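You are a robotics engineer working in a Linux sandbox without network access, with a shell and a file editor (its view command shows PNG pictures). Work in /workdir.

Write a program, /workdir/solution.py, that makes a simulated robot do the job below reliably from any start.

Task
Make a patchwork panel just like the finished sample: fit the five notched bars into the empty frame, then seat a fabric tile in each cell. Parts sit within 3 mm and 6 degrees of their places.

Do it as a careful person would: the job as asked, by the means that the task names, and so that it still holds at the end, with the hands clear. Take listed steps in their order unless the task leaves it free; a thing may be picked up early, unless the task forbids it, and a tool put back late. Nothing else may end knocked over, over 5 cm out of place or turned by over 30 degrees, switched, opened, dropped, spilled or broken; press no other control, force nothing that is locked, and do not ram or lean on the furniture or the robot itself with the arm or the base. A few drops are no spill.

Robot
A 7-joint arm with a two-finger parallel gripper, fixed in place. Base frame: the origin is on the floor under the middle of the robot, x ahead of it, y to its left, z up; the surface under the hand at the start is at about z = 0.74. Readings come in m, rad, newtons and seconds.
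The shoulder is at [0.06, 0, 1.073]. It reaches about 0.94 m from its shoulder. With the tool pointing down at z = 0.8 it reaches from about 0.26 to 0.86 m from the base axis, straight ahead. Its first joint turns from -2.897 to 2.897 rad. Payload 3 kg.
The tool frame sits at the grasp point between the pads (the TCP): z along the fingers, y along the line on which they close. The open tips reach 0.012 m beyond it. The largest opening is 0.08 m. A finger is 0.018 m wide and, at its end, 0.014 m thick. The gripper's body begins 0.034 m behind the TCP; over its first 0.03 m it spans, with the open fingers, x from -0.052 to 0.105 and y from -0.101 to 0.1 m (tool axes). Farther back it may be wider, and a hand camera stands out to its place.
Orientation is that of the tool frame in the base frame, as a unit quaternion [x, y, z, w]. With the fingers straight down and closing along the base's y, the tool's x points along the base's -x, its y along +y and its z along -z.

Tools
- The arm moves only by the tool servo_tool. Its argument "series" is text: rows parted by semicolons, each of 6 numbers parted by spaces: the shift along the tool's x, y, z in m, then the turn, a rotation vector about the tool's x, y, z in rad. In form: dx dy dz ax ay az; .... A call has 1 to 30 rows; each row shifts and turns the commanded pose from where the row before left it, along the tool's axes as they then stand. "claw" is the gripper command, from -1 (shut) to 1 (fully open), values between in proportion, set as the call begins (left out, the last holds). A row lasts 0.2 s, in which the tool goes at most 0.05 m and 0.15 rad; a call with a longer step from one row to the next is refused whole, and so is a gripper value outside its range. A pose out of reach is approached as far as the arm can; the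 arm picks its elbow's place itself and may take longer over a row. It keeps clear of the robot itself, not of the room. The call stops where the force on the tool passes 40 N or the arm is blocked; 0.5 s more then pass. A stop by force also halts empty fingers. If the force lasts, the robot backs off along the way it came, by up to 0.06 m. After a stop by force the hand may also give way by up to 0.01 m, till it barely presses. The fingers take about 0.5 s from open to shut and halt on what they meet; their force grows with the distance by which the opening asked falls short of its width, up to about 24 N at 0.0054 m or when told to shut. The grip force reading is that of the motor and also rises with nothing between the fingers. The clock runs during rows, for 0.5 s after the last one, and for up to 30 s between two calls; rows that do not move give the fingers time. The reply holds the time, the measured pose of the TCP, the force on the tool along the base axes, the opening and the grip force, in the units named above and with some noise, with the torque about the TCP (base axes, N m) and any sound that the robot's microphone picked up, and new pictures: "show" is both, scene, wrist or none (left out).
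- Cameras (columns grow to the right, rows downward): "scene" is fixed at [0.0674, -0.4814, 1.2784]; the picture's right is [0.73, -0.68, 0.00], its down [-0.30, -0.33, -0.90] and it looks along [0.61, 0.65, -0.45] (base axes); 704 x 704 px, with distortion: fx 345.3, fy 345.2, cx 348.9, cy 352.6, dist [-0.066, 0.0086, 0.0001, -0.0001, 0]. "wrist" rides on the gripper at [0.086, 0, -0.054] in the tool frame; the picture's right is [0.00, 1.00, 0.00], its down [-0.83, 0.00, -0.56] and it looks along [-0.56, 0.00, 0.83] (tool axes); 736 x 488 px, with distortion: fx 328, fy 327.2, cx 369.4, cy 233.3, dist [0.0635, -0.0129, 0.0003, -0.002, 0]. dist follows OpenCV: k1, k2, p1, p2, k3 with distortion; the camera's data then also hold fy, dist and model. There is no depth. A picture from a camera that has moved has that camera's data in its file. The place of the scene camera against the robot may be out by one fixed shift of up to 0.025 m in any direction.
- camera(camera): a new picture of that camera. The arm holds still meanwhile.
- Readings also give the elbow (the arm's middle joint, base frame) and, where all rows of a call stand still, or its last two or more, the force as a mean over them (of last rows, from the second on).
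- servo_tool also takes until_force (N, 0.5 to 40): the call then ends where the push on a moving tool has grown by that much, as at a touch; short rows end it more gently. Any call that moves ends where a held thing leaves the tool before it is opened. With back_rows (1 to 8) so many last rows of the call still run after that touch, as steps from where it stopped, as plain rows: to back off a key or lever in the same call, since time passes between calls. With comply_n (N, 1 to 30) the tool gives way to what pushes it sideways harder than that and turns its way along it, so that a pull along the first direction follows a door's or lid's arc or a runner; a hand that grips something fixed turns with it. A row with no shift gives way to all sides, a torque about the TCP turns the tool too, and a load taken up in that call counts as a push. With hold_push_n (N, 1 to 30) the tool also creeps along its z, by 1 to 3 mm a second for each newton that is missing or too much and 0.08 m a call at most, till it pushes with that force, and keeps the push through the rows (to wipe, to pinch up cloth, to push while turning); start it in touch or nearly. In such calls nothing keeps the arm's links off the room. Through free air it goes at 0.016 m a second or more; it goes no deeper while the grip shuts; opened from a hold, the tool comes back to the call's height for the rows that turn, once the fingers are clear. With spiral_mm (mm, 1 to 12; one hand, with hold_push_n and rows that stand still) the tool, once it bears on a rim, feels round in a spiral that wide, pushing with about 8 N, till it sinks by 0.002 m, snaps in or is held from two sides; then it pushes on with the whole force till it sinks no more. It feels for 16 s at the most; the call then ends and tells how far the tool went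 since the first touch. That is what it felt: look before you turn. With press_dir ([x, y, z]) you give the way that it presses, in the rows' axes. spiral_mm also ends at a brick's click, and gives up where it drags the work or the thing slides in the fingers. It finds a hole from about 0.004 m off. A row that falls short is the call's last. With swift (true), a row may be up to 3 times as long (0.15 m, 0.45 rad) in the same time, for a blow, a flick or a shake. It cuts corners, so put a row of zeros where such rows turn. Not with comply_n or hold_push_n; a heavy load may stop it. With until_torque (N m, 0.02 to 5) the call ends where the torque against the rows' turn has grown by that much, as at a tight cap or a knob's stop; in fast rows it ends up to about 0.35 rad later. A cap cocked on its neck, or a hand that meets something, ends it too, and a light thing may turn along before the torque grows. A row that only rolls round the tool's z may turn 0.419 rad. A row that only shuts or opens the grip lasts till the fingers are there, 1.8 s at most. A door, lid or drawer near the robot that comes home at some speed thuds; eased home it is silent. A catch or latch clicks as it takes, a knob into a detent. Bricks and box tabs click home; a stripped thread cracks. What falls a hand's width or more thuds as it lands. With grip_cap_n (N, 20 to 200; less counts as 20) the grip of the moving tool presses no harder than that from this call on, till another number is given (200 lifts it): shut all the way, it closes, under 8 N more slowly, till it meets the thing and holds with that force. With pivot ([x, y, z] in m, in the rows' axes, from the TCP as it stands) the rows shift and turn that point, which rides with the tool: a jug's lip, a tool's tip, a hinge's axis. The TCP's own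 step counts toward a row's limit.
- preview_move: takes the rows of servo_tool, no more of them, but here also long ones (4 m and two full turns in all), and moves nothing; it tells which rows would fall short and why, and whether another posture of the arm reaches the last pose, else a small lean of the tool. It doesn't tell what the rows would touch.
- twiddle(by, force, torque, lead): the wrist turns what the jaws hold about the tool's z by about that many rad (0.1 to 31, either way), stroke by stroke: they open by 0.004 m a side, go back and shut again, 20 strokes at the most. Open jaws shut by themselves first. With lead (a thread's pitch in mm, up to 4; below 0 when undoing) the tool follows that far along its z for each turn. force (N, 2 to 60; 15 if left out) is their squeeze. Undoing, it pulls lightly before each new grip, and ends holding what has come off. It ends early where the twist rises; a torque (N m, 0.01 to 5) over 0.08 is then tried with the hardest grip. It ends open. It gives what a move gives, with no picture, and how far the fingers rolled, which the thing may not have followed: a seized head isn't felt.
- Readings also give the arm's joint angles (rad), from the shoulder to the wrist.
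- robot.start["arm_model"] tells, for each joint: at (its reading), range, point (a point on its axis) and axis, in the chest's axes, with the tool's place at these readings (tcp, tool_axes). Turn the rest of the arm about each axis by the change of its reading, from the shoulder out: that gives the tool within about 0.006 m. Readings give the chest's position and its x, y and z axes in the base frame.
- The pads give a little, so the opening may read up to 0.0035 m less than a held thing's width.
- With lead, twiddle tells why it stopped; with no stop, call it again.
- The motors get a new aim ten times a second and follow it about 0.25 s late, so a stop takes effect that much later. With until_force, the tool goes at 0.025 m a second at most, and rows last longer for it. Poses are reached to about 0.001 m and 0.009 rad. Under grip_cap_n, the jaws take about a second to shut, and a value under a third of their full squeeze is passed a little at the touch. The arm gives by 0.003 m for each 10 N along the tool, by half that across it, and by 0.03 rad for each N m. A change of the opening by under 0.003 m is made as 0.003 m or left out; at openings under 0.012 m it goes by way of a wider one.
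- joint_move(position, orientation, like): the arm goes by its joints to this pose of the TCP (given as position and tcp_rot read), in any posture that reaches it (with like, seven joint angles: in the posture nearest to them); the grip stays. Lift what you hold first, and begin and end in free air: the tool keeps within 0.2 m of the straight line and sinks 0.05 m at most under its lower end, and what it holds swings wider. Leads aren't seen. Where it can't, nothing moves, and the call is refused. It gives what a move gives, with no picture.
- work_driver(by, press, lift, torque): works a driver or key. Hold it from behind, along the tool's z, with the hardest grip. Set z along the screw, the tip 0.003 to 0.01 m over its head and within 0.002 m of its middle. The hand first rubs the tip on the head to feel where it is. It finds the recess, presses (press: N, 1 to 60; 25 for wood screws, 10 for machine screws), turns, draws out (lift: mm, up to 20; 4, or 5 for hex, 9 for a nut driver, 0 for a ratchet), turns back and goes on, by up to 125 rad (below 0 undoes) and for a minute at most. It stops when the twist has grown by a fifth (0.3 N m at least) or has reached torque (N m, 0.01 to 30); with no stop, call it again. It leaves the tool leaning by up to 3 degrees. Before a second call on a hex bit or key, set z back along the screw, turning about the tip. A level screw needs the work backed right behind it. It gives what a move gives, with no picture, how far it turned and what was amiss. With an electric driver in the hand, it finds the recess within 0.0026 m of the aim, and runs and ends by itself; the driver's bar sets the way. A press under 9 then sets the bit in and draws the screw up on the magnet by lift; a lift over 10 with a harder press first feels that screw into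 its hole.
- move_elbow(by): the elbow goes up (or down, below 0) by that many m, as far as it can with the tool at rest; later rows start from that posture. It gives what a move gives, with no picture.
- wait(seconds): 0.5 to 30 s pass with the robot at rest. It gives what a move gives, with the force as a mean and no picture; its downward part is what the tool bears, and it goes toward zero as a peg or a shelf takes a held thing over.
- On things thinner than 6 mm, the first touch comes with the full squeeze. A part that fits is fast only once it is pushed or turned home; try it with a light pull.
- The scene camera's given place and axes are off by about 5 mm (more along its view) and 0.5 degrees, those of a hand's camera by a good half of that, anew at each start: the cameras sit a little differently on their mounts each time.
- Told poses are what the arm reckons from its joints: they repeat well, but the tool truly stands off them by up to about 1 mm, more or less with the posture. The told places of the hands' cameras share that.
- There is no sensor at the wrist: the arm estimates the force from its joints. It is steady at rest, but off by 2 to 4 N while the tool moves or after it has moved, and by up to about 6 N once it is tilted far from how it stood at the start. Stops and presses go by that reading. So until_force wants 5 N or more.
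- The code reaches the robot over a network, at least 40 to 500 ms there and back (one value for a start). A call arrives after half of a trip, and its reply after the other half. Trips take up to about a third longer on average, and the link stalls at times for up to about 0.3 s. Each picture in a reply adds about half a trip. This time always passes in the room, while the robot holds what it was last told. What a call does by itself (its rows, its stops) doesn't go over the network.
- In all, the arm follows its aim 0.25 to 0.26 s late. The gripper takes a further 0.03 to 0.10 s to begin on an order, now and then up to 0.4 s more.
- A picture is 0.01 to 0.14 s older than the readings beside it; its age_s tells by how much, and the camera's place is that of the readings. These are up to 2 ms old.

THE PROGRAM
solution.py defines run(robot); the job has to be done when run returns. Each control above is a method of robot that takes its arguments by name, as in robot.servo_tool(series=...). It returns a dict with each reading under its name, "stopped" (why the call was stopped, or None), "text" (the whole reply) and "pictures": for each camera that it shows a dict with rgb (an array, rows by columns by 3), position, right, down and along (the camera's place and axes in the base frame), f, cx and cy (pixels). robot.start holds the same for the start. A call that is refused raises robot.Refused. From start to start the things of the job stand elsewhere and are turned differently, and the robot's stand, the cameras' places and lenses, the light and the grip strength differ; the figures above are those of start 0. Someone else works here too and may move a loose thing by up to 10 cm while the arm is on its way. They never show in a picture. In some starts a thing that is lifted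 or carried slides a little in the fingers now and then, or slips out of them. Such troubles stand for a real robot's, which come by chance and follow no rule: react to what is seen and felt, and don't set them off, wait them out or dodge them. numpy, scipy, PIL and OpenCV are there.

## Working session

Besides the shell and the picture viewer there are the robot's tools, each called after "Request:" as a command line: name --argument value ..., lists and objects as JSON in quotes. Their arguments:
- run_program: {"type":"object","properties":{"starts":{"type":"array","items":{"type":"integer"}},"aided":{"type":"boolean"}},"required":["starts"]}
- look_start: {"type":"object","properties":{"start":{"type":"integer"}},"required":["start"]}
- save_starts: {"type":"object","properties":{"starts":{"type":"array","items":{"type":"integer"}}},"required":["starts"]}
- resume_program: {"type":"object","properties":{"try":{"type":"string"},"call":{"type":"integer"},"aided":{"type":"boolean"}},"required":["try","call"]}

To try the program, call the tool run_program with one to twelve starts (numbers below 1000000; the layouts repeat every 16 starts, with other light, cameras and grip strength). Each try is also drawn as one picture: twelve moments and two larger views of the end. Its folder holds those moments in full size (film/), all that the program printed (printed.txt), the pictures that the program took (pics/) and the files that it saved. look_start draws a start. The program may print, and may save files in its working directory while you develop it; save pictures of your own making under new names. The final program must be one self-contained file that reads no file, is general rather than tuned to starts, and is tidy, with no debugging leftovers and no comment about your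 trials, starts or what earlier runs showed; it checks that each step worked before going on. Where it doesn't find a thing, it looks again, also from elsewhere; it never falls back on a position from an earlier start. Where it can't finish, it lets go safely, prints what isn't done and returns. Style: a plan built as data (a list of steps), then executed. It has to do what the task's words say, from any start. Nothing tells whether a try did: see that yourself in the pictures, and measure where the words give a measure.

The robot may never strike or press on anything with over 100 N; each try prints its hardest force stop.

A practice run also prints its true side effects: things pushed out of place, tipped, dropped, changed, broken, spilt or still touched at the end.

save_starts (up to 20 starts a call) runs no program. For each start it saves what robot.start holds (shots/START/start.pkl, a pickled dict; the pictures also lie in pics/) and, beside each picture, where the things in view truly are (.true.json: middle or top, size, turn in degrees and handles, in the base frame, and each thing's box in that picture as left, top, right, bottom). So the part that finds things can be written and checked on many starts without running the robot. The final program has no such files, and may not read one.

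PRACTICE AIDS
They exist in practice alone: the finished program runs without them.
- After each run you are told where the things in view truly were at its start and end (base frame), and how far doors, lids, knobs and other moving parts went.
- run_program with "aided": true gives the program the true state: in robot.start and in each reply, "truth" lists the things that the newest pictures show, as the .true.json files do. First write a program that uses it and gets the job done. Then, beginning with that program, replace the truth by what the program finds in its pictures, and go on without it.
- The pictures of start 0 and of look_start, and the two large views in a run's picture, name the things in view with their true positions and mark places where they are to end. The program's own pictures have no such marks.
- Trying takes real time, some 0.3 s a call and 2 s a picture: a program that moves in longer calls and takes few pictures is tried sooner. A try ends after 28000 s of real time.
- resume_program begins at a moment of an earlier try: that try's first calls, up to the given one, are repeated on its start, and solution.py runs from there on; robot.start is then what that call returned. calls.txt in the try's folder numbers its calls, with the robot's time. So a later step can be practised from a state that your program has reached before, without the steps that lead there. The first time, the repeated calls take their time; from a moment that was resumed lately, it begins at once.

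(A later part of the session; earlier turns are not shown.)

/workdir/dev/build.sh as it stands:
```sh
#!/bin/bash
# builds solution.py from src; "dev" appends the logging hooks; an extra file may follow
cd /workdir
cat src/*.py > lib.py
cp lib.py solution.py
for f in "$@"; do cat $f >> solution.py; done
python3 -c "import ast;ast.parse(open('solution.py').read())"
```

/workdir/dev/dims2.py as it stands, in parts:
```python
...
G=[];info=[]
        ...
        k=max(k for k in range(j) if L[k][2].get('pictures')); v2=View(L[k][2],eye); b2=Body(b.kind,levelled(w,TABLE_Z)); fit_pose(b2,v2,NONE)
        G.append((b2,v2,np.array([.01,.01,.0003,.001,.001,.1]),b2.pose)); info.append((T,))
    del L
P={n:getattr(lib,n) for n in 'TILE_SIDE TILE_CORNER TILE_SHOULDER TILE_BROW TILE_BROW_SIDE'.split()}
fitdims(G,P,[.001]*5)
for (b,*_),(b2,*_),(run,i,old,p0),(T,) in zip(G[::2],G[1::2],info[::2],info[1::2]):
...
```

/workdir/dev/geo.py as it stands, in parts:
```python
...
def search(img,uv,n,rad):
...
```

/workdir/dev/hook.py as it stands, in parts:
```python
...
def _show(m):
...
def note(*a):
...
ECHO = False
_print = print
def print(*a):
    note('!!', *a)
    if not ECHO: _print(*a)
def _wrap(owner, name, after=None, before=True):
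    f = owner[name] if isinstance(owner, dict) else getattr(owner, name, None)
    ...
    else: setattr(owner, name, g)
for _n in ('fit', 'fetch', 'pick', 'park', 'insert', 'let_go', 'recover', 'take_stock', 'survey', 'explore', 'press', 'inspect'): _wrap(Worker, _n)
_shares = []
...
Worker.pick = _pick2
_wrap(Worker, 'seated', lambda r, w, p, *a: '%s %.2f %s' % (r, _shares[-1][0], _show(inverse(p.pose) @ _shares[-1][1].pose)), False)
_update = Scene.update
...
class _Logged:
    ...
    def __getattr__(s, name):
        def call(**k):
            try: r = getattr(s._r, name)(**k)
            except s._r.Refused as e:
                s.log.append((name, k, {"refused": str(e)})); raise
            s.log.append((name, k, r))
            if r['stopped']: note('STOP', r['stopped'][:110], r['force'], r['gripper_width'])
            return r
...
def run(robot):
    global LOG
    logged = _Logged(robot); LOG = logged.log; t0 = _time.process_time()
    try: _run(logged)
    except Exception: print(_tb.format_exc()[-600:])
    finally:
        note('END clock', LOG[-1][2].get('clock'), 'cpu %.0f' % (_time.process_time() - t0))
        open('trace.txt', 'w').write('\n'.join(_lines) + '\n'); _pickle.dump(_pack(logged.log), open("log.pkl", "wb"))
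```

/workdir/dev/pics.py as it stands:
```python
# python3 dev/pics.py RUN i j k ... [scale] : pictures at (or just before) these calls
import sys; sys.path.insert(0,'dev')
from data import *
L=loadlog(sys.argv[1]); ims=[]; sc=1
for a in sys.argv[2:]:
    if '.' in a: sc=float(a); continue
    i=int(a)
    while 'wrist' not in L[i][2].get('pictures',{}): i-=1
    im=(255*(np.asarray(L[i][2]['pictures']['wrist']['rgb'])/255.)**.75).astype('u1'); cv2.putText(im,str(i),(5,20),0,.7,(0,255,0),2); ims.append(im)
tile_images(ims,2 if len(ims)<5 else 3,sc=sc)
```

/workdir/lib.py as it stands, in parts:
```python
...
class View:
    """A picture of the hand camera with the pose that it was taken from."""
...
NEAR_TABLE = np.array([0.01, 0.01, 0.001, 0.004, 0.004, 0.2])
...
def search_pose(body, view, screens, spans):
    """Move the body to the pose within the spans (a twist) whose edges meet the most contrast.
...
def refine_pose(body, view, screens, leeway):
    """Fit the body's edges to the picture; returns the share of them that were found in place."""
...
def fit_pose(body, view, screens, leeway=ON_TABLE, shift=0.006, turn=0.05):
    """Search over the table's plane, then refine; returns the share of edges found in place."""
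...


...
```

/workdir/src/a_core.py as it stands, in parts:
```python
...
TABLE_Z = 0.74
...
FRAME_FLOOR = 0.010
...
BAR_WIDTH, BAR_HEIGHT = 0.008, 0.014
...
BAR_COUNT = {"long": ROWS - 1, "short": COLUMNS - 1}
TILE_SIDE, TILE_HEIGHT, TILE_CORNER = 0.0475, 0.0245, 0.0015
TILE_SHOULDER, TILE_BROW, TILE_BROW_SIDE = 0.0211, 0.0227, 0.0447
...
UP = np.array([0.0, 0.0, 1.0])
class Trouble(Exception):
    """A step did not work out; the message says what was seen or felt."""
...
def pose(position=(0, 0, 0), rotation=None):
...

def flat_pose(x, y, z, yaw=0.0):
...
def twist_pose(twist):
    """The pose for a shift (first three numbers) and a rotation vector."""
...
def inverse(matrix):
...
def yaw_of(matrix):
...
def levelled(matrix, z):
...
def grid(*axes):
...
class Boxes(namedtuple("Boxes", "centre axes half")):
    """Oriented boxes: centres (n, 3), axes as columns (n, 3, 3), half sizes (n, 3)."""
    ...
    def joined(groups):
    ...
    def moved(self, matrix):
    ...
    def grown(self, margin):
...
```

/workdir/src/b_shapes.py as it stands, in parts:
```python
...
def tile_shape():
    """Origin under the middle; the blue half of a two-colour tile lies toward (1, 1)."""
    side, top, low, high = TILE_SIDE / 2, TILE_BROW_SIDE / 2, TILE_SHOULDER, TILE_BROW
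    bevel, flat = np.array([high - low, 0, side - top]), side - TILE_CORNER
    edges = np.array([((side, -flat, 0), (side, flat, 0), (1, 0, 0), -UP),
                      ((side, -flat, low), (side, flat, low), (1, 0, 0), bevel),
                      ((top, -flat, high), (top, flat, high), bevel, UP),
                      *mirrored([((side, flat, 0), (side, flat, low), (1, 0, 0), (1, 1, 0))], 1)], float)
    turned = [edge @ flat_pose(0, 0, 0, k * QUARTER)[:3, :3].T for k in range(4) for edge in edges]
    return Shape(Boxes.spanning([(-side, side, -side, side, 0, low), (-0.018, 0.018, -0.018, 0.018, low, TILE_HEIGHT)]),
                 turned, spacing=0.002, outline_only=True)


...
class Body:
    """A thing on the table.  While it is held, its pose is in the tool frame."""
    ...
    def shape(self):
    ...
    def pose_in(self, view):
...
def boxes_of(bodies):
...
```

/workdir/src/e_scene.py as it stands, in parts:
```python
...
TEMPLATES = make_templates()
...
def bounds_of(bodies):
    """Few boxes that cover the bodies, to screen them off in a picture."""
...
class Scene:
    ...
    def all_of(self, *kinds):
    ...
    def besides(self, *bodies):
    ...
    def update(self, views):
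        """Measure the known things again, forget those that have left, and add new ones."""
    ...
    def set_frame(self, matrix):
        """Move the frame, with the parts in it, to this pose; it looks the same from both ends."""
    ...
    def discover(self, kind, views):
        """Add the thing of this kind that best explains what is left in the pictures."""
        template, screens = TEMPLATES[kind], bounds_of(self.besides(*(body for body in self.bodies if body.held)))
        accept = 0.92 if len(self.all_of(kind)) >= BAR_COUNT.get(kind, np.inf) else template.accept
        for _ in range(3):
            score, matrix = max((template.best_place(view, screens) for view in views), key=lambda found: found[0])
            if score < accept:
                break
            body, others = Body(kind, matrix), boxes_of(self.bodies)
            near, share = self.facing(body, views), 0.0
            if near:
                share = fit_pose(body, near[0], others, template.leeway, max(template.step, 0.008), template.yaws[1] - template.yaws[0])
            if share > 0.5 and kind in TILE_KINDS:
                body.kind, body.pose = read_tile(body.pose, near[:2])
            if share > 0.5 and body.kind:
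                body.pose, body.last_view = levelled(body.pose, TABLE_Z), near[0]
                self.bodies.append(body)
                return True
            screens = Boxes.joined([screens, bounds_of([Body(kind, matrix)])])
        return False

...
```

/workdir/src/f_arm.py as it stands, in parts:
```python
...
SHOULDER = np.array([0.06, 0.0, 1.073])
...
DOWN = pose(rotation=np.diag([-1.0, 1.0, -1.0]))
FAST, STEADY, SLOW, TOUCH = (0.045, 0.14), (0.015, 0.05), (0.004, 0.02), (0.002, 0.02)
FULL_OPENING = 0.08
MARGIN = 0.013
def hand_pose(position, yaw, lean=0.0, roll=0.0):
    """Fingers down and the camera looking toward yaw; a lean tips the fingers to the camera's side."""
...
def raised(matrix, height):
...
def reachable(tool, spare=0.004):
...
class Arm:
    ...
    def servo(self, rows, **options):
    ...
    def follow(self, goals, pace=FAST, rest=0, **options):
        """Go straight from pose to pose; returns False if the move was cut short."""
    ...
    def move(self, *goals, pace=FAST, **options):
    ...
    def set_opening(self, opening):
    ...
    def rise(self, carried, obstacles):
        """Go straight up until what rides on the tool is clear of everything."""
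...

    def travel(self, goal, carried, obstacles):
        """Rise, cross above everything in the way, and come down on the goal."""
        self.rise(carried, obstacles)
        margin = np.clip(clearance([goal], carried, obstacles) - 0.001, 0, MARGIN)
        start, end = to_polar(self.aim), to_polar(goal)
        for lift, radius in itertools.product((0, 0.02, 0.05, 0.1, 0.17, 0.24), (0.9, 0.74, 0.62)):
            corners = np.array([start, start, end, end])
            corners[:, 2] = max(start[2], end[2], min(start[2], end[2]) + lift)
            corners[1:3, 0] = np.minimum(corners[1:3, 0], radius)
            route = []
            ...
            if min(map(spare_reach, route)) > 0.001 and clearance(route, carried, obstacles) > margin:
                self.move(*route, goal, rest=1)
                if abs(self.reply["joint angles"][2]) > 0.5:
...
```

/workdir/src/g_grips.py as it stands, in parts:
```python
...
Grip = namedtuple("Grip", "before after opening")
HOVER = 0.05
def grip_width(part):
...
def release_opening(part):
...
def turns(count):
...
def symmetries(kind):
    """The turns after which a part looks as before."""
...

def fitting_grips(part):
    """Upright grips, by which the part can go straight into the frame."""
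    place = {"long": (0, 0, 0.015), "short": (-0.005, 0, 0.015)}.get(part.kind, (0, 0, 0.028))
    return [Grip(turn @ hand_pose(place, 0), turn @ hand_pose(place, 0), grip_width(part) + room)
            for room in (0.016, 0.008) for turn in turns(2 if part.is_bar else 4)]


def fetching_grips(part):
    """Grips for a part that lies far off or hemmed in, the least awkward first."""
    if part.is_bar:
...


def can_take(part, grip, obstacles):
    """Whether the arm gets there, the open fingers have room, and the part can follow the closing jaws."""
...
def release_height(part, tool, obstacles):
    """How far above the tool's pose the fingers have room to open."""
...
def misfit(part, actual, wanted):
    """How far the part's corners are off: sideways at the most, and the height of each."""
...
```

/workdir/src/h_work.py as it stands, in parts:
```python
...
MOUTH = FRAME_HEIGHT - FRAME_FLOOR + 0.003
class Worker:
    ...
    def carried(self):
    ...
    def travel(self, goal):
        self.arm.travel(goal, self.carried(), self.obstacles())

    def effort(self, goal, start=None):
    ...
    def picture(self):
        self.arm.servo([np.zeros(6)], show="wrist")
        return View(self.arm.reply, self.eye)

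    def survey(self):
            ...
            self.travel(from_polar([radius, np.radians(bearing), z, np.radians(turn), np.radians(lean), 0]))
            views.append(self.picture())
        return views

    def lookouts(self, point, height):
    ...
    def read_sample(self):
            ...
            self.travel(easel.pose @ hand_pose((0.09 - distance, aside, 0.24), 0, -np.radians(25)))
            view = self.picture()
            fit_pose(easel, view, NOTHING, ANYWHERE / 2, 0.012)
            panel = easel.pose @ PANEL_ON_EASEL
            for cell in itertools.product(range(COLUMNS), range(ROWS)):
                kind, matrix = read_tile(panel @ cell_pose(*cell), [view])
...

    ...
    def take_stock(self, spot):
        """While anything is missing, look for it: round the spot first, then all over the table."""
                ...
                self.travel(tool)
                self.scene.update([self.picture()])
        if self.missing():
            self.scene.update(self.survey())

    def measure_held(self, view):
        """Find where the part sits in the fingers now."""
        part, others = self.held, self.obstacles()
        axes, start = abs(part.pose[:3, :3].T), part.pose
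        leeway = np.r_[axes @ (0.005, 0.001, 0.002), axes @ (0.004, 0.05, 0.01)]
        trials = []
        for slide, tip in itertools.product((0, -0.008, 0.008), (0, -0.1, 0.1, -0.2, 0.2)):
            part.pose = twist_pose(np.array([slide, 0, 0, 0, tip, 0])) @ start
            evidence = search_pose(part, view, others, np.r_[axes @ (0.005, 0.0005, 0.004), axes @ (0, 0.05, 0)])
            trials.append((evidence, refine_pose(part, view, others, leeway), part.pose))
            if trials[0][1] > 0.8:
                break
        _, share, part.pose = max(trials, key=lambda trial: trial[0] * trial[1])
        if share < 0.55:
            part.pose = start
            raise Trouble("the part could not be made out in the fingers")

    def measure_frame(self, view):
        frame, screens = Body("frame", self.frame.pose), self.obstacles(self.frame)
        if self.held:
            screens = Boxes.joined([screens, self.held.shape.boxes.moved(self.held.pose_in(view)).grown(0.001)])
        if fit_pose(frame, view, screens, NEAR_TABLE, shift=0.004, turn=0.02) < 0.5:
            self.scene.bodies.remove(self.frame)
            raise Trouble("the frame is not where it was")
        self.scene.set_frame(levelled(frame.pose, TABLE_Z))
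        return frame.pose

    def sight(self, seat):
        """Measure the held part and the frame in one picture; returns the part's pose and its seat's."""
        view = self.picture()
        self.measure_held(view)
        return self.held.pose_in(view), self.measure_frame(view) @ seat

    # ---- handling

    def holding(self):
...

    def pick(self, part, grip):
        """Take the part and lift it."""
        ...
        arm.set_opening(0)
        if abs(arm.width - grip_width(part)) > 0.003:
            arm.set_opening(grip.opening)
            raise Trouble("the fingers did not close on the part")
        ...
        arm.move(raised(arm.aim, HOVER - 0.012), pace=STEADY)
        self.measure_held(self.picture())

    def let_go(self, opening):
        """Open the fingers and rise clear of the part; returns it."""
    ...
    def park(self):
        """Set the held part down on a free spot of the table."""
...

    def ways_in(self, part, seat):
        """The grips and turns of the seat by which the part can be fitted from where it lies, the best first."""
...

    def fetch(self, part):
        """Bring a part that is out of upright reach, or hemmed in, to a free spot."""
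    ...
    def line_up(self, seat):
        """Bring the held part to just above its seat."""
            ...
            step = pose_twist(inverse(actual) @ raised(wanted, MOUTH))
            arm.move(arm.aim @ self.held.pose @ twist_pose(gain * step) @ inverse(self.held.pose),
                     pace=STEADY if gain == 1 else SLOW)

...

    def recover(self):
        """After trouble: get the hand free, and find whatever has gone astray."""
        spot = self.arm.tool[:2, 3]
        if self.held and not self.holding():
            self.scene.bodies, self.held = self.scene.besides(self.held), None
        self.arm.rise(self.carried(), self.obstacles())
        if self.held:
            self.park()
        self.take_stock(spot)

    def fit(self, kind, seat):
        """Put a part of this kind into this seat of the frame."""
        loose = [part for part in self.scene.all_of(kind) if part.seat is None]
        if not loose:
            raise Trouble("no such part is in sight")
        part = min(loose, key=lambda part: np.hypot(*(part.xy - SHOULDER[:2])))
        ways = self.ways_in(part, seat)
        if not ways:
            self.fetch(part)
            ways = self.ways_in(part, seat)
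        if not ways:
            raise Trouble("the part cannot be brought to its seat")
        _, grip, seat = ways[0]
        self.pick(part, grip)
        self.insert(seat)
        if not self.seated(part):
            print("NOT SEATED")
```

```bash
cd /workdir && cat >> dev/dims2.py <<'E'
TR={'015_start18':[(.648,-.033),(.758,-.135),(.611,-.149),(.871,-.119),(.542,.416),(.438,.056),(.545,.094),(.589,-.248),(.778,-.269),(.511,-.074)],
'015_start0':[(.512,-.323),(.483,-.127),(.648,-.149),(.537,-.215),(.408,.3),(.865,-.121),(.43,.406),(.338,-.085),(.468,-.011),(.502,.194)]}
rows=[]
for (b,*_),(b2,*_),(run,i,old,p0),(T,) in zip(G[::2],G[1::2],info[::2],info[1::2]):
    t=np.array(TR[run]); d=np.linalg.norm(t-b2.xy,axis=1); k=d.argmin()
    if d[k]<.004:
        e=np.r_[b2.xy-t[k],0]*1000; h=np.r_[(T@b.pose)[:2,3]-t[k],0]*1000
        print('TRUTH',run,i,'base',e[:2],'tool',(T[:3,:3].T@e)[:2],'hand',(T[:3,:3].T@h)[:2],'xdir',T[:2,0]); rows.append(np.r_[e[:2],(T[:3,:3].T@e)[:2],(T[:3,:3].T@h)[:2]])
print('TRUTH',np.mean(rows,0))
E
python3 dev/dims2.py | grep TRUTH
```

```text
TRUTH 015_start18 178 base [-0.2942 -0.1833] tool [0.346  0.0202] hand [0.1149 0.2169] xdir [-0.8164 -0.5775]
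TRUTH 015_start18 209 base [ 0.3927 -0.5762] tool [-0.6481 -0.2572] hand [-0.8571 -0.171 ] xdir [-0.8283  0.5603]
TRUTH 015_start18 242 base [-0.0307  0.1326] tool [0.0328 0.1321] hand [-0.9851  0.7814] xdir [-0.9999  0.016 ]
TRUTH 015_start18 271 base [-0.2961 -0.1053] tool [-0.0746 -0.3052] hand [-0.7081 -0.36  ] xdir [-0.1017  0.9948]
TRUTH 015_start18 317 base [-0.4013 -0.4999] tool [-0.6032 -0.2171] hand [-1.141  -0.4864] xdir [0.325  0.9457]
TRUTH 015_start18 388 base [-0.3869 -0.1389] tool [-0.3948  0.0793] hand [-0.6905  0.1169] xdir [0.9675 0.1475]
TRUTH 015_start18 485 base [-0.6004 -0.2801] tool [ 0.6441 -0.155 ] hand [0.2859 0.4106] xdir [-0.98  -0.199]
TRUTH 015_start18 514 base [0.2031 0.0207] tool [-0.2027 -0.0242] hand [-0.4864  0.3987] xdir [-0.9758 -0.2187]
TRUTH 015_start18 550 base [0.4487 0.0106] tool [-0.4451  0.0571] hand [-0.6307  0.6867] xdir [-0.9946  0.1038]
TRUTH 015_start18 583 base [ 0.3192 -0.1971] tool [-0.3728 -0.0418] hand [-0.9674  0.4978] xdir [-0.9041  0.4273]
TRUTH 015_start0 194 base [-0.2869  0.2492] tool [0.1019 0.3661] hand [-0.5778  0.0265] xdir [-0.8342 -0.5514]
TRUTH 015_start0 224 base [-0.4349  0.1417] tool [ 0.45  -0.082] hand [0.2832 0.0453] xdir [-0.8798  0.4753]
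TRUTH 015_start0 253 base [-0.1309  0.1324] tool [0.1632 0.0896] hand [-0.3344  0.4799] xdir [-0.9586  0.2849]
TRUTH 015_start0 284 base [-0.1568 -0.2307] tool [ 0.2679 -0.0777] hand [-0.3407  0.747 ] xdir [-0.7703 -0.6377]
TRUTH 015_start0 344 base [-1.3855  0.6152] tool [-1.3208  0.744 ] hand [-1.5792  1.3317] xdir [ 0.5971 -0.8021]
TRUTH 015_start0 451 base [-1.38    0.3954] tool [-1.0895  0.9347] hand [-1.2409  0.9109] xdir [ 0.5502 -0.835 ]
TRUTH 015_start0 514 base [-1.1038 -0.1174] tool [1.0981 0.1622] hand [0.5135 0.3712] xdir [-0.9682 -0.25  ]
TRUTH 015_start0 549 base [-0.6995 -0.2671] tool [ 0.6968 -0.2741] hand [0.0052 0.0014] xdir [-1.    0.01]
TRUTH [-0.3458 -0.0499 -0.075   0.0639 -0.5187  0.3336]
```

```bash
cd /workdir && python3 - <<'E'
s=open('src/b_shapes.py').read()
s=s.replace('''edges = np.array([((side, -flat, 0), (side, flat, 0), (1, 0, 0), -UP),''','''edges = np.array([((side, -flat, TILE_FOOT), (side, flat, TILE_FOOT), (1, 0, 0), -UP),''')
open('src/b_shapes.py','w').write(s)
s=open('src/a_core.py').read()
s=s.replace('TILE_SIDE, TILE_HEIGHT, TILE_CORNER = 0.0475, 0.0245, 0.0015','TILE_SIDE, TILE_HEIGHT, TILE_CORNER, TILE_FOOT = 0.0478, 0.0245, 0.001, 0.0005'); open('src/a_core.py','w').write(s)
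s=open('dev/dims2.py').read()
s=s.replace("G.append((b2,v2,np.array([.01,.01,.0003,.001,.001,.1]),b2.pose)); info.append((T,))","""G.append((b2,v2,np.array([.01,.01,.0003,.001,.001,.1]),b2.pose)); info.append((T,))
        p1=p0.copy(); p1[0,3]=(inverse(T)@b2.pose)[0,3]+.0003; ax=abs(p0[:3,:3].T); G[-2]=(b,v,np.r_[ax@(.0001,.01,.0002),.003,.003,.1],p1)""")
s=s.replace("'TILE_SIDE TILE_CORNER","'TILE_SIDE TILE_FOOT TILE_CORNER").replace("[.001]*5","[.001]*6")
open('dev/dims2.py','w').write(s)
E
dev/build.sh dev/hook.py; python3 dev/dims2.py | grep -v "TRUTH 0" | sed 's/np.float64//g' | cut -c1-220 | awk 'NR<8 || /TRUTH/'
```

```text
4447 med 0.179 {'TILE_SIDE': ((47.74), (0.08)), 'TILE_FOOT': ((1.5), (0.07)), 'TILE_CORNER': ((1.79), (0.14)), 'TILE_SHOULDER': ((20.28), (0.14)), 'TILE_BROW': ((22.7), (0.08)), 'TILE_BROW_SIDE': ((45.39), (0.2))}
015_start18 178 old [-0.9156  0.3117 29.2784] new [ 0.3123  0.3573 28.865 ] table [ 0.3243  0.1652 28.7353] [-0.2 -0.3 -0.4]
015_start18 209 old [-1.1811  0.1883 28.6172] new [ 0.0199  0.129  28.2533] table [ 0.0511  0.0638 28.1274] [-0.2  0.1 -0.8]
015_start18 242 old [-1.32    0.3212 28.1058] new [ 0.5708  0.1241 27.2948] table [ 0.8654 -0.3452 27.4492] [0.2 1.4 0.2]
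015_start18 271 old [-1.3221  0.0863 28.8439] new [ 0.4275  0.2508 28.0884] table [ 0.4743  0.2008 28.1635] [-0.1 -0.  -0.7]
015_start18 317 old [-1.5051  0.1264 28.8438] new [ 0.1242  0.207  28.1948] table [ 0.1391  0.4271 28.3628] [ 0.   0.1 -0.1]
015_start18 357 old [-1.0897  0.3826 29.429 ] new [ 0.8045  0.3181 28.5669] table [ 0.9847 -0.0587 28.3627] [-0.3  0.9  0. ]
TRUTH [-0.7737 -0.0456  0.7     0.0677  0.5946  0.3353]
```

```bash
cd /workdir && python3 - <<'E'
s=open('src/a_core.py').read()
s=s.replace('''TILE_SIDE, TILE_HEIGHT, TILE_CORNER, TILE_FOOT = 0.0478, 0.0245, 0.001, 0.0005
TILE_SHOULDER, TILE_BROW, TILE_BROW_SIDE = 0.0211, 0.0227, 0.0447''','''TILE_SIDE, TILE_HEIGHT, TILE_CORNER, TILE_FOOT = 0.04775, 0.0245, 0.0017, 0.0014
TILE_SHOULDER, TILE_BROW, TILE_BROW_SIDE = 0.0203, 0.0226, 0.0453''')
open('src/a_core.py','w').write(s)
E
dev/build.sh dev/hook.py; sed -n '/ 573 /,$p' runs/015_start0/trace.txt | cut -c1-170 | head -30; grep -n -B3 -A12 "held thing left" runs/015_start29/trace.txt | cut -c1-150 | head -40; python3 dev/pics.py 015_start0 577 586 597 604
```

```text
 573  seated -> False 0.83 [-0.8 -0.0 1.8 | -21 -24 -2]
 573  !! NOT SEATED
 573 fit blue
 573  fetch blue(0.864 -0.120 0.740 -18)
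 573   pick blue(0.864 -0.120 0.740 -18) grip([ 0.  0. 19.] o75 s-16 l-18)
 581 !! blue tile in row 2, column 2: the fingers did not close on the part
 581 recover
 582  take_stock
 582 fit blue
 582  fetch blue(0.864 -0.120 0.740 -18)
 582   pick blue(0.864 -0.120 0.740 -18) grip([ 0.  0. 19.] o75 s-16 l-18)
 590 !! blue tile in row 2, column 2: the fingers did not close on the part
 590 recover
 591  take_stock
 591 fit blue
 591  fetch blue(0.864 -0.120 0.740 -22)
 591   pick blue(0.864 -0.120 0.740 -22) grip([ 0.  0. 20.] o69 s-8 l-24)
 602    measure_held -> 0.35 w49.9 [0.5 -1.5 -0.2 | 12 -1 1]
 602   park
 604 !! blue tile in row 2, column 2: the part could not be made out in the fingers
 604 recover
 604  park
 606 !! blue tile in row 2, column 2: the part could not be made out in the fingers
 606 recover
 606  park
 608 !! blue tile in row 2, column 2: the part could not be made out in the fingers
 608 !! Traceback (most recent call last):
  File "solution.py", line 1433, in run
    try: _run(logged)
         ~~~~^^^^^^^^
48- 145 fit red
49- 145  pick red(0.405 0.253 0.740 -32) grip([ 0.  0. 28.] o64 s0 l0)
50- 156   measure_held -> 0.93 w46.7 [-0.3 1.5 -0.5 | -3 0 -1]
51: 157  STOP stopped in row 11: the held thing left the tool; the commanded pose is now the measured one [1.1, 0.0, 0.5] 0.0
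52: 157 !! red tile in row 1, column 1: the arm was stopped: stopped in row 11: the held thing left the tool; the commanded pose is now the measured o
53- 157 recover
54- 157  take_stock
55- 159   survey
56- 176   update gone new two-colour(0.412 -0.171 0.740 -145)
57- 176 fit red
58- 176  pick red(0.610 -0.351 0.740 -36) grip([ 0.  0. 28.] o64 s0 l0)
59- 179   update gone two-colour(0.614 -0.278 0.740 93) new
60- 188   measure_held -> 0.90 w46.7 [-0.7 -0.3 -1.4 | -0 -5 -1]
61- 190  sight -> 0.90 0.86 [-0.0 0.9 40.0 | 3 8 -3] hand [0.0 0.0 -0.1 | -0 6 -0] F[0.5, -0.9, 0.5]
62- 191  STOP stopped in row 2: the force on the tool passed its limit at 40 N (the readings are from after the stop); the c [-1.9, -0.1, 5.1] 0.047
63- 191 !! red tile in row 1, column 1: the arm was stopped: stopped in row 2: the force on the tool passed its limit at 40 N (the readings are from a
64- 191 recover
```

View /tmp/a.png

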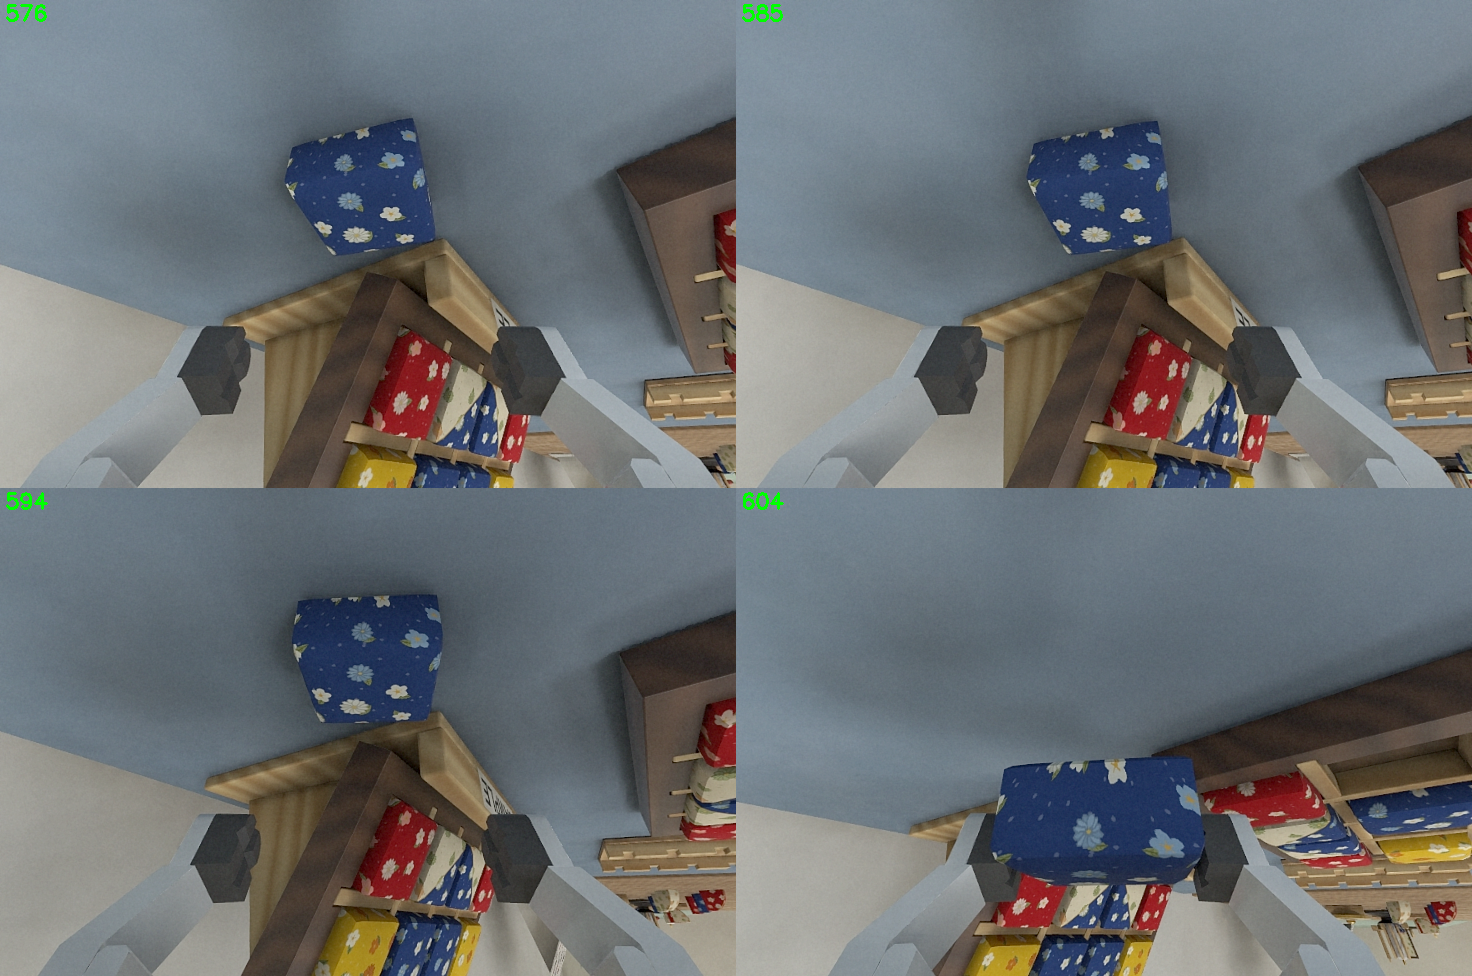

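```bash
cd /workdir && python3 - <<'E'
import re,glob
for f in sorted(glob.glob('runs/01[2-5]*/trace.txt')):
    kind=None; prev=None; n=0
    for l in open(f):
        m=re.search(r'pick (\S+?)\(',l)
        if m: kind=m[1]; prev=None; n+=1
        m=re.search(r'measure_held -> \S+ w\S+ \[(.*?) \| (.*?)\]',l)
        if m:
            v=[float(x) for x in (m[1]+' '+m[2]).split()]
            if abs(v[2])>1.8 or max(map(abs,v[3:]))>30: print(f[5:-10],n,kind,'first',l.strip()[:90])
        m=re.search(r'sight -> .*?\[(.*?) \|.*hand \[(.*?) \| (.*?)\]',l)
        if m:
            z=float(m[1].split()[2]); v=[float(x) for x in (m[2]+' '+m[3]).split()]
            p=prev or [0]*6
            if z>15 and (max(abs(a-b) for a,b in zip(v[:3],p[:3]))>1.2 or max(abs(a-b) for a,b in zip(v[3:],p[3:]))>30): print(f[5:-10],n,kind,l.strip()[:120])
            if z>15: prev=v
        if 'left the tool' in l and 'STOP' in l: print(f[5:-10],n,kind,l.strip()[:70])
    print(f,n,'picks')
E
```

```text
runs/012_start0/trace.txt 1 picks
runs/012_start18/trace.txt 1 picks
012_start29 1 long first 41   measure_held -> 0.80 w7.4 [-3.6 0.0 -4.3 | -0 0 1]
012_start29 2 long first 80   measure_held -> 0.85 w7.2 [-2.9 0.0 -4.4 | -0 1 3]
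012_start29 2 long 82   sight -> 0.92 0.99 [0.9 0.7 40.6 | -1 -1 -1] hand [-0.5 -0.0 -1.7 | 0 -4 -1] F[-0.6, 0.0, 0.0]
runs/012_start29/trace.txt 3 picks
013_start0 2 long 68   sight -> 0.98 0.93 [0.9 -0.1 24.4 | 6 -52 -3] hand [-0.0 -0.0 0.7 | -0 -43 -1] F[0.5, 2.4, 1.8]
013_start0 10 two-colour 303   STOP stopped in row 5: the held thing left the tool; the command
013_start0 14 two-colour 523   sight -> 0.50 0.85 [0.4 0.3 21.2 | -4 -98 -8] hand [0.8 -0.1 1.8 | -3 -126 -3] F[0.9, -0.8, -0.3]
013_start0 14 two-colour 527   sight -> 0.90 0.89 [-0.2 -0.4 16.9 | -0 11 4] hand [-0.2 -0.0 -0.2 | -4 10 0] F[2.5, 0.3, 0.5]
runs/013_start0/trace.txt 16 picks
013_start29 3 short first 84   measure_held -> 0.96 w7.2 [-0.2 -0.3 -1.0 | -0 32 -0]
013_start29 3 short 86   sight -> 0.99 0.88 [1.4 0.6 41.2 | -6 -34 -2] hand [1.1 0.0 0.7 | -0 -35 0] F[0.1, -1.0, 0.6]
013_start29 4 short first 105   measure_held -> 0.89 w7.2 [0.6 -0.4 -1.9 | 0 42 1]
013_start29 4 short 107   sight -> 0.99 0.78 [0.5 -0.2 42.0 | -4 -40 1] hand [0.2 0.0 1.5 | 0 -43 -0] F[0.2, -0.6, 0.6]
013_start29 5 short first 125   measure_held -> 0.95 w7.2 [-0.0 -0.3 -0.6 | -0 32 -2]
013_start29 5 short 127   sight -> 0.99 0.82 [0.7 -0.3 40.1 | -4 -42 1] hand [0.3 0.0 -0.7 | -0 -41 1] F[0.4, 0.2, 1.2]
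013_start29 8 two-colour 211   sight -> 0.87 0.87 [-0.3 0.4 36.2 | -4 -9 0] hand [-0.1 0.0 -4.2 | 0 -10 1] F[-0.5, -0.5, -0.1]
013_start29 10 two-colour 340   STOP stopped in row 6: the held thing left the tool; the command
runs/013_start29/trace.txt 15 picks
015_start0 7 red 183   STOP stopped in row 3: the held thing left the tool; the command
015_start0 14 two-colour 420  sight -> 0.87 0.92 [-0.0 1.1 36.0 | 10 -8 4] hand [-0.1 0.4 -2.7 | 8 0 1] F[2.0, -0.7, 1.1]
runs/015_start0/trace.txt 21 picks
015_start18 10 two-colour 285  sight -> 0.29 0.84 [-0.7 -0.2 17.6 | 2 -26 -4] hand [0.4 0.0 0.5 | 0 -61 6] F[-1.2, -2.1, -0.2]
015_start18 11 two-colour 328  sight -> 0.57 0.85 [2.5 0.1 16.0 | -2 -85 -0] hand [1.3 0.0 0.4 | -1 -82 4] F[-1.1, -3.6, -1.0]
runs/015_start18/trace.txt 20 picks
015_start29 3 short first 91   measure_held -> 0.92 w7.2 [-1.5 -0.3 -0.5 | 0 31 0]
015_start29 3 short 93  sight -> 1.00 0.88 [1.7 0.9 41.9 | -4 -33 -2] hand [1.4 -0.0 0.9 | 0 -32 -0] F[-1.0, 0.5, 1.3]
015_start29 4 short first 110   measure_held -> 0.99 w7.2 [-0.3 -0.2 -0.3 | -0 50 -3]
015_start29 4 short 112  sight -> 0.97 0.77 [1.0 0.5 41.8 | 1 -49 2] hand [0.2 0.0 0.8 | -0 -50 1] F[0.2, 0.4, 0.4]
015_start29 5 short first 131   measure_held -> 0.92 w7.2 [0.3 -0.3 -0.2 | -0 38 0]
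015_start29 5 short 133  sight -> 0.99 0.84 [1.2 -0.2 42.1 | 4 -37 -0] hand [0.2 0.0 0.6 | -0 -36 0] F[0.6, 0.3, 1.1]
015_start29 6 red 157  STOP stopped in row 11: the held thing left the tool; the command
runs/015_start29/trace.txt 10 picks
```

```bash
cd /workdir && cp -r src bak/src_015 && python3 - <<'E'
def sub(path, *pairs):
    s=open(path).read()
    for a,b in zip(pairs[::2],pairs[1::2]):
        assert s.count(a)==1,(path,a,s.count(a)); s=s.replace(a,b)
    open(path,'w').write(s)
open('dev/sub.py','w').write('''def sub(path, *pairs):
    s=open(path).read()
    for a,b in zip(pairs[::2],pairs[1::2]):
        assert s.count(a)==1,(path,a,s.count(a)); s=s.replace(a,b)
    open(path,'w').write(s)
def between(path, a, b, new):
    s=open(path).read(); i=s.index(a); j=s.index(b,i) if b else len(s)
    open(path,'w').write(s[:i]+new+s[j:])
''')
import sys; sys.path.insert(0,'dev')
from sub import *
sub('src/f_arm.py','FAST, STEADY, SLOW, TOUCH = (0.045, 0.14), (0.015, 0.05), (0.004, 0.02), (0.002, 0.02)',
 '# Paces: the longest shift and turn in one row.\nFAST, STEADY, SLOW, TOUCH = (0.045, 0.14), (0.021, 0.07), (0.004, 0.02), (0.002, 0.02)',
 'def travel(self, goal, carried, obstacles):','def travel(self, goal, carried, obstacles, pace):',
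 'self.move(*route, goal, rest=1)','self.move(*route, goal, pace=pace, rest=1)')
between('src/g_grips.py','def fitting_grips','def fetching_grips','''def fitting_grips(part):
    """Upright grips by which the part can go straight into the frame, the safest first."""
    places = {"long": [(0, 0, 0.015)], "short": [(-0.005, 0, 0.015)]}.get(part.kind, [(0, 0, 0.02), (0, 0, 0.0265)])
    for place, room in itertools.product(places, (0.016, 0.008)):
        hands = [turn @ hand_pose(place, 0) for turn in turns(2 if part.is_bar else 4)]
        yield [Grip(hand, hand, grip_width(part) + room) for hand in hands]


''')
sub('src/h_work.py',
'self.arm.travel(goal, self.carried(), self.obstacles())','self.arm.travel(goal, self.carried(), self.obstacles(), STEADY if self.held else FAST)',
'''        self.arm.servo([np.zeros(6)], show="wrist")
        return View(self.arm.reply, self.eye)
''','''        """Take a picture; a held part is measured in it, and then screened off."""
        self.arm.servo([np.zeros(6)], show="wrist")
        view = View(self.arm.reply, self.eye)
        if self.held:
            self.measure_held(view)
            view.fingers = Boxes.joined([view.fingers, self.held.shape.boxes.moved(self.held.pose).grown(0.001)])
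        return view
''')
between('src/h_work.py','    def measure_held','    # ---- handling','''    def measure_held(self, view):
        """Find where the part sits in the fingers now: it may have slid, tipped or jammed askew."""
        part, others = self.held, self.obstacles()
        axes, start = abs(part.pose[:3, :3].T), part.pose
        leeway = np.r_[axes @ (0.005, 0.001, 0.002), axes @ (0.004, 0.05, 0.01)]
        skew = max(self.arm.width + 0.0005 - grip_width(part), 0) / 0.022
        skews = (0, skew, -skew) if skew > 0.02 else [0]
        trials = []
        for slide, tip, skew in grid((0, -0.008, 0.008), (0, -0.1, 0.1, -0.2, 0.2, -0.35, 0.35, -0.5, 0.5), skews):
            part.pose = twist_pose(np.array([slide, 0, 0, 0, tip, 0])) @ start @ flat_pose(0, 0, 0, skew)
            evidence = search_pose(part, view, others, np.r_[axes @ (0.005, 0.001, 0.006), axes @ (0, 0.06, 0)])
            trials.append((evidence, refine_pose(part, view, others, leeway * (1 + 20 * abs(skew))), part.pose))
            if trials[0][1] > 0.8:
                break
        _, share, matrix = max(trials, key=lambda trial: trial[0] * trial[1])
        part.pose, part.last_view = (matrix, view) if share > 0.55 else (start, None)

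    def measure_frame(self, view):
        frame = Body("frame", self.frame.pose)
        if fit_pose(frame, view, self.obstacles(self.frame), NEAR_TABLE, shift=0.004, turn=0.02) < 0.5:
            self.scene.bodies.remove(self.frame)
            raise Trouble("the frame is not where it was")
        self.scene.set_frame(levelled(frame.pose, TABLE_Z))
        return frame.pose

    def sight(self, seat):
        """Measure the held part and the frame in one picture; returns the part's pose and its seat's."""
        view = self.picture()
        if not self.holding():
            raise Trouble("the part has slipped out")
        if self.held.last_view is not view:
            raise Trouble("the part cannot be made out in the fingers")
        return self.held.pose_in(view), self.measure_frame(view) @ seat

''')
sub('src/h_work.py','''        if abs(arm.width - grip_width(part)) > 0.003:
''','''        if not 0.75 < arm.width / grip_width(part) < 1.2:
''','''        self.measure_held(self.picture())

''','''        self.picture()

''','''            view = self.picture()
            self.scene.update([view])
            self.measure_held(view)
''','''            self.scene.update([self.picture()])
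''')
between('src/h_work.py','    def ways_in','    def fetch','''    def way_in(self, part, seat):
        """The best grip and turn of the seat by which the part can be fitted from where it lies, if any."""
        obstacles = self.obstacles(part)
        for grips in fitting_grips(part):
            ways = []
            for grip, turn in itertools.product(grips, symmetries(part.kind)):
                start, end = part.pose @ grip.before, self.frame.pose @ seat @ turn @ grip.after
                if reachable(end) and can_take(part, grip, obstacles):
                    height = release_height(part, end, obstacles)
                    if height < BAR_HEIGHT - 0.0025:
                        ways.append((500 * height + self.effort(start) + self.effort(end, start), grip, seat @ turn))
            if ways:
                return min(ways, key=lambda way: way[0])[1:]
        return None

''')
between('src/h_work.py','            arm.move(arm.aim @ self.held.pose @ twist_pose(gain','    def recover','''            arm.move(arm.aim @ self.held.pose @ twist_pose(gain * step) @ inverse(self.held.pose), pace=SLOW, until_force=10)

    def insert(self, seat):
        """Lower the held part into its seat as far as the fingers can follow, and let go."""
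        part, arm = self.held, self.arm
        self.travel(raised(self.frame.pose @ seat @ inverse(part.pose), HOVER - FRAME_FLOOR))
        for force in (10, 13, 16, 16):
            self.line_up(seat)
            tool = self.frame.pose @ seat @ inverse(part.pose)
            height = release_height(part, tool, self.obstacles())
            arm.follow([raised(arm.aim, tool[2, 3] + height - arm.tool[2, 3])], TOUCH, until_force=force)
            aside, heights = misfit(part, *self.sight(seat))
            if aside < 0.003 and heights.max() < height + 0.0025:
                self.let_go(release_opening(part)).seat = seat
                self.scene.set_frame(self.frame.pose)
                return
            arm.move(raised(arm.aim, MOUTH + 0.002 - heights.min()), pace=SLOW)
        raise Trouble("the part does not go in")

    def press(self, part):
        """Press the part home with the shut fingers; returns how far it then stands proud."""
        arm, top = self.arm, BAR_HEIGHT if part.is_bar else TILE_HEIGHT
        tool = hand_pose(part.pose[:3, 3] + (top + FINGER_TIP) * UP, yaw_of(arm.aim @ DOWN))
        arm.set_opening(0)
        arm.move(raised(tool, 0.016), pace=STEADY)
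        arm.follow([raised(tool, -0.005)], TOUCH, until_force=9)
        proud = arm.tool[2, 3] - tool[2, 3]
        arm.move(raised(tool, HOVER), pace=STEADY)
        return proud

''')
between('src/h_work.py','    def recover',None,'''    def recover(self):
        """After trouble: find whatever has gone astray, and get the hand free."""
        spot = self.arm.tool[:2, 3]
        if self.held and not self.holding():
            self.scene.bodies, self.held = self.scene.besides(self.held), None
        self.arm.rise(self.carried(), self.obstacles())
        self.take_stock(spot)
        if self.held:
            self.park()

    def fit(self, kind, seat):
        """Put a part of this kind into this seat of the frame."""
        loose = [part for part in self.scene.all_of(kind) if part.seat is None]
        if not loose:
            raise Trouble("no such part is in sight")
        part = min(loose, key=lambda part: np.hypot(*(part.xy - SHOULDER[:2])))
        if not self.way_in(part, seat):
            self.fetch(part)
        way = self.way_in(part, seat)
        if not way:
            raise Trouble("the part cannot be brought to its seat")
        self.pick(part, way[0])
        self.insert(way[1])
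        if self.press(part) > 0.002:
            print("NOT SEATED")


''')
sub('src/f_arm.py','FULL_OPENING = 0.08','FULL_OPENING, FINGER_TIP = 0.08, 0.012')
sub('src/e_scene.py','''        template, screens = TEMPLATES[kind], bounds_of(self.besides(*(body for body in self.bodies if body.held)))
''','''        known = [body for body in self.bodies if not body.held and (kind != "frame" or body.seat is None)]
        template, screens = TEMPLATES[kind], bounds_of(known)
''','body, others = Body(kind, matrix), boxes_of(self.bodies)','body, others = Body(kind, matrix), boxes_of(known)')
sub('dev/hook.py','''    if not ECHO: _print(*a)
''','''''',"_wrap(Worker, 'seated', lambda r, w, p, *a: '%s %.2f %s' % (r, _shares[-1][0], _show(inverse(p.pose) @ _shares[-1][1].pose)), False)","_wrap(Worker, 'press', lambda r, *a: '%.1f' % (r * 1000), False)",", 'press', 'inspect'",", 'inspect'",
"note('STOP', r['stopped'][:110],","note('STOP', r['stopped'].replace('the force on the tool changed by as much as was asked', 'touch').split(';')[0][:80],",
"    except Exception: print(_tb.format_exc()[-600:])","    except Exception: print(_tb.format_exc()[-600:]); _print(_tb.format_exc()[-100:])")
E
dev/build.sh dev/hook.py; cat > dev/sum.sh <<'E'
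#!/bin/bash
# dev/sum.sh RUNNUMBER : troubles of each try
for d in /workdir/runs/$1_*; do echo "== $(basename $d) $(grep -c ' fit ' $d/trace.txt) fits, $(tail -1 $d/trace.txt)"; grep -E '!! ' $d/trace.txt | grep -v Traceback | sed 's/; the commanded.*//; s/the arm was stopped: //' | cut -c1-130 | head -${2:-6}; done
E
chmod +x dev/sum.sh
```

```text
(no output)
```

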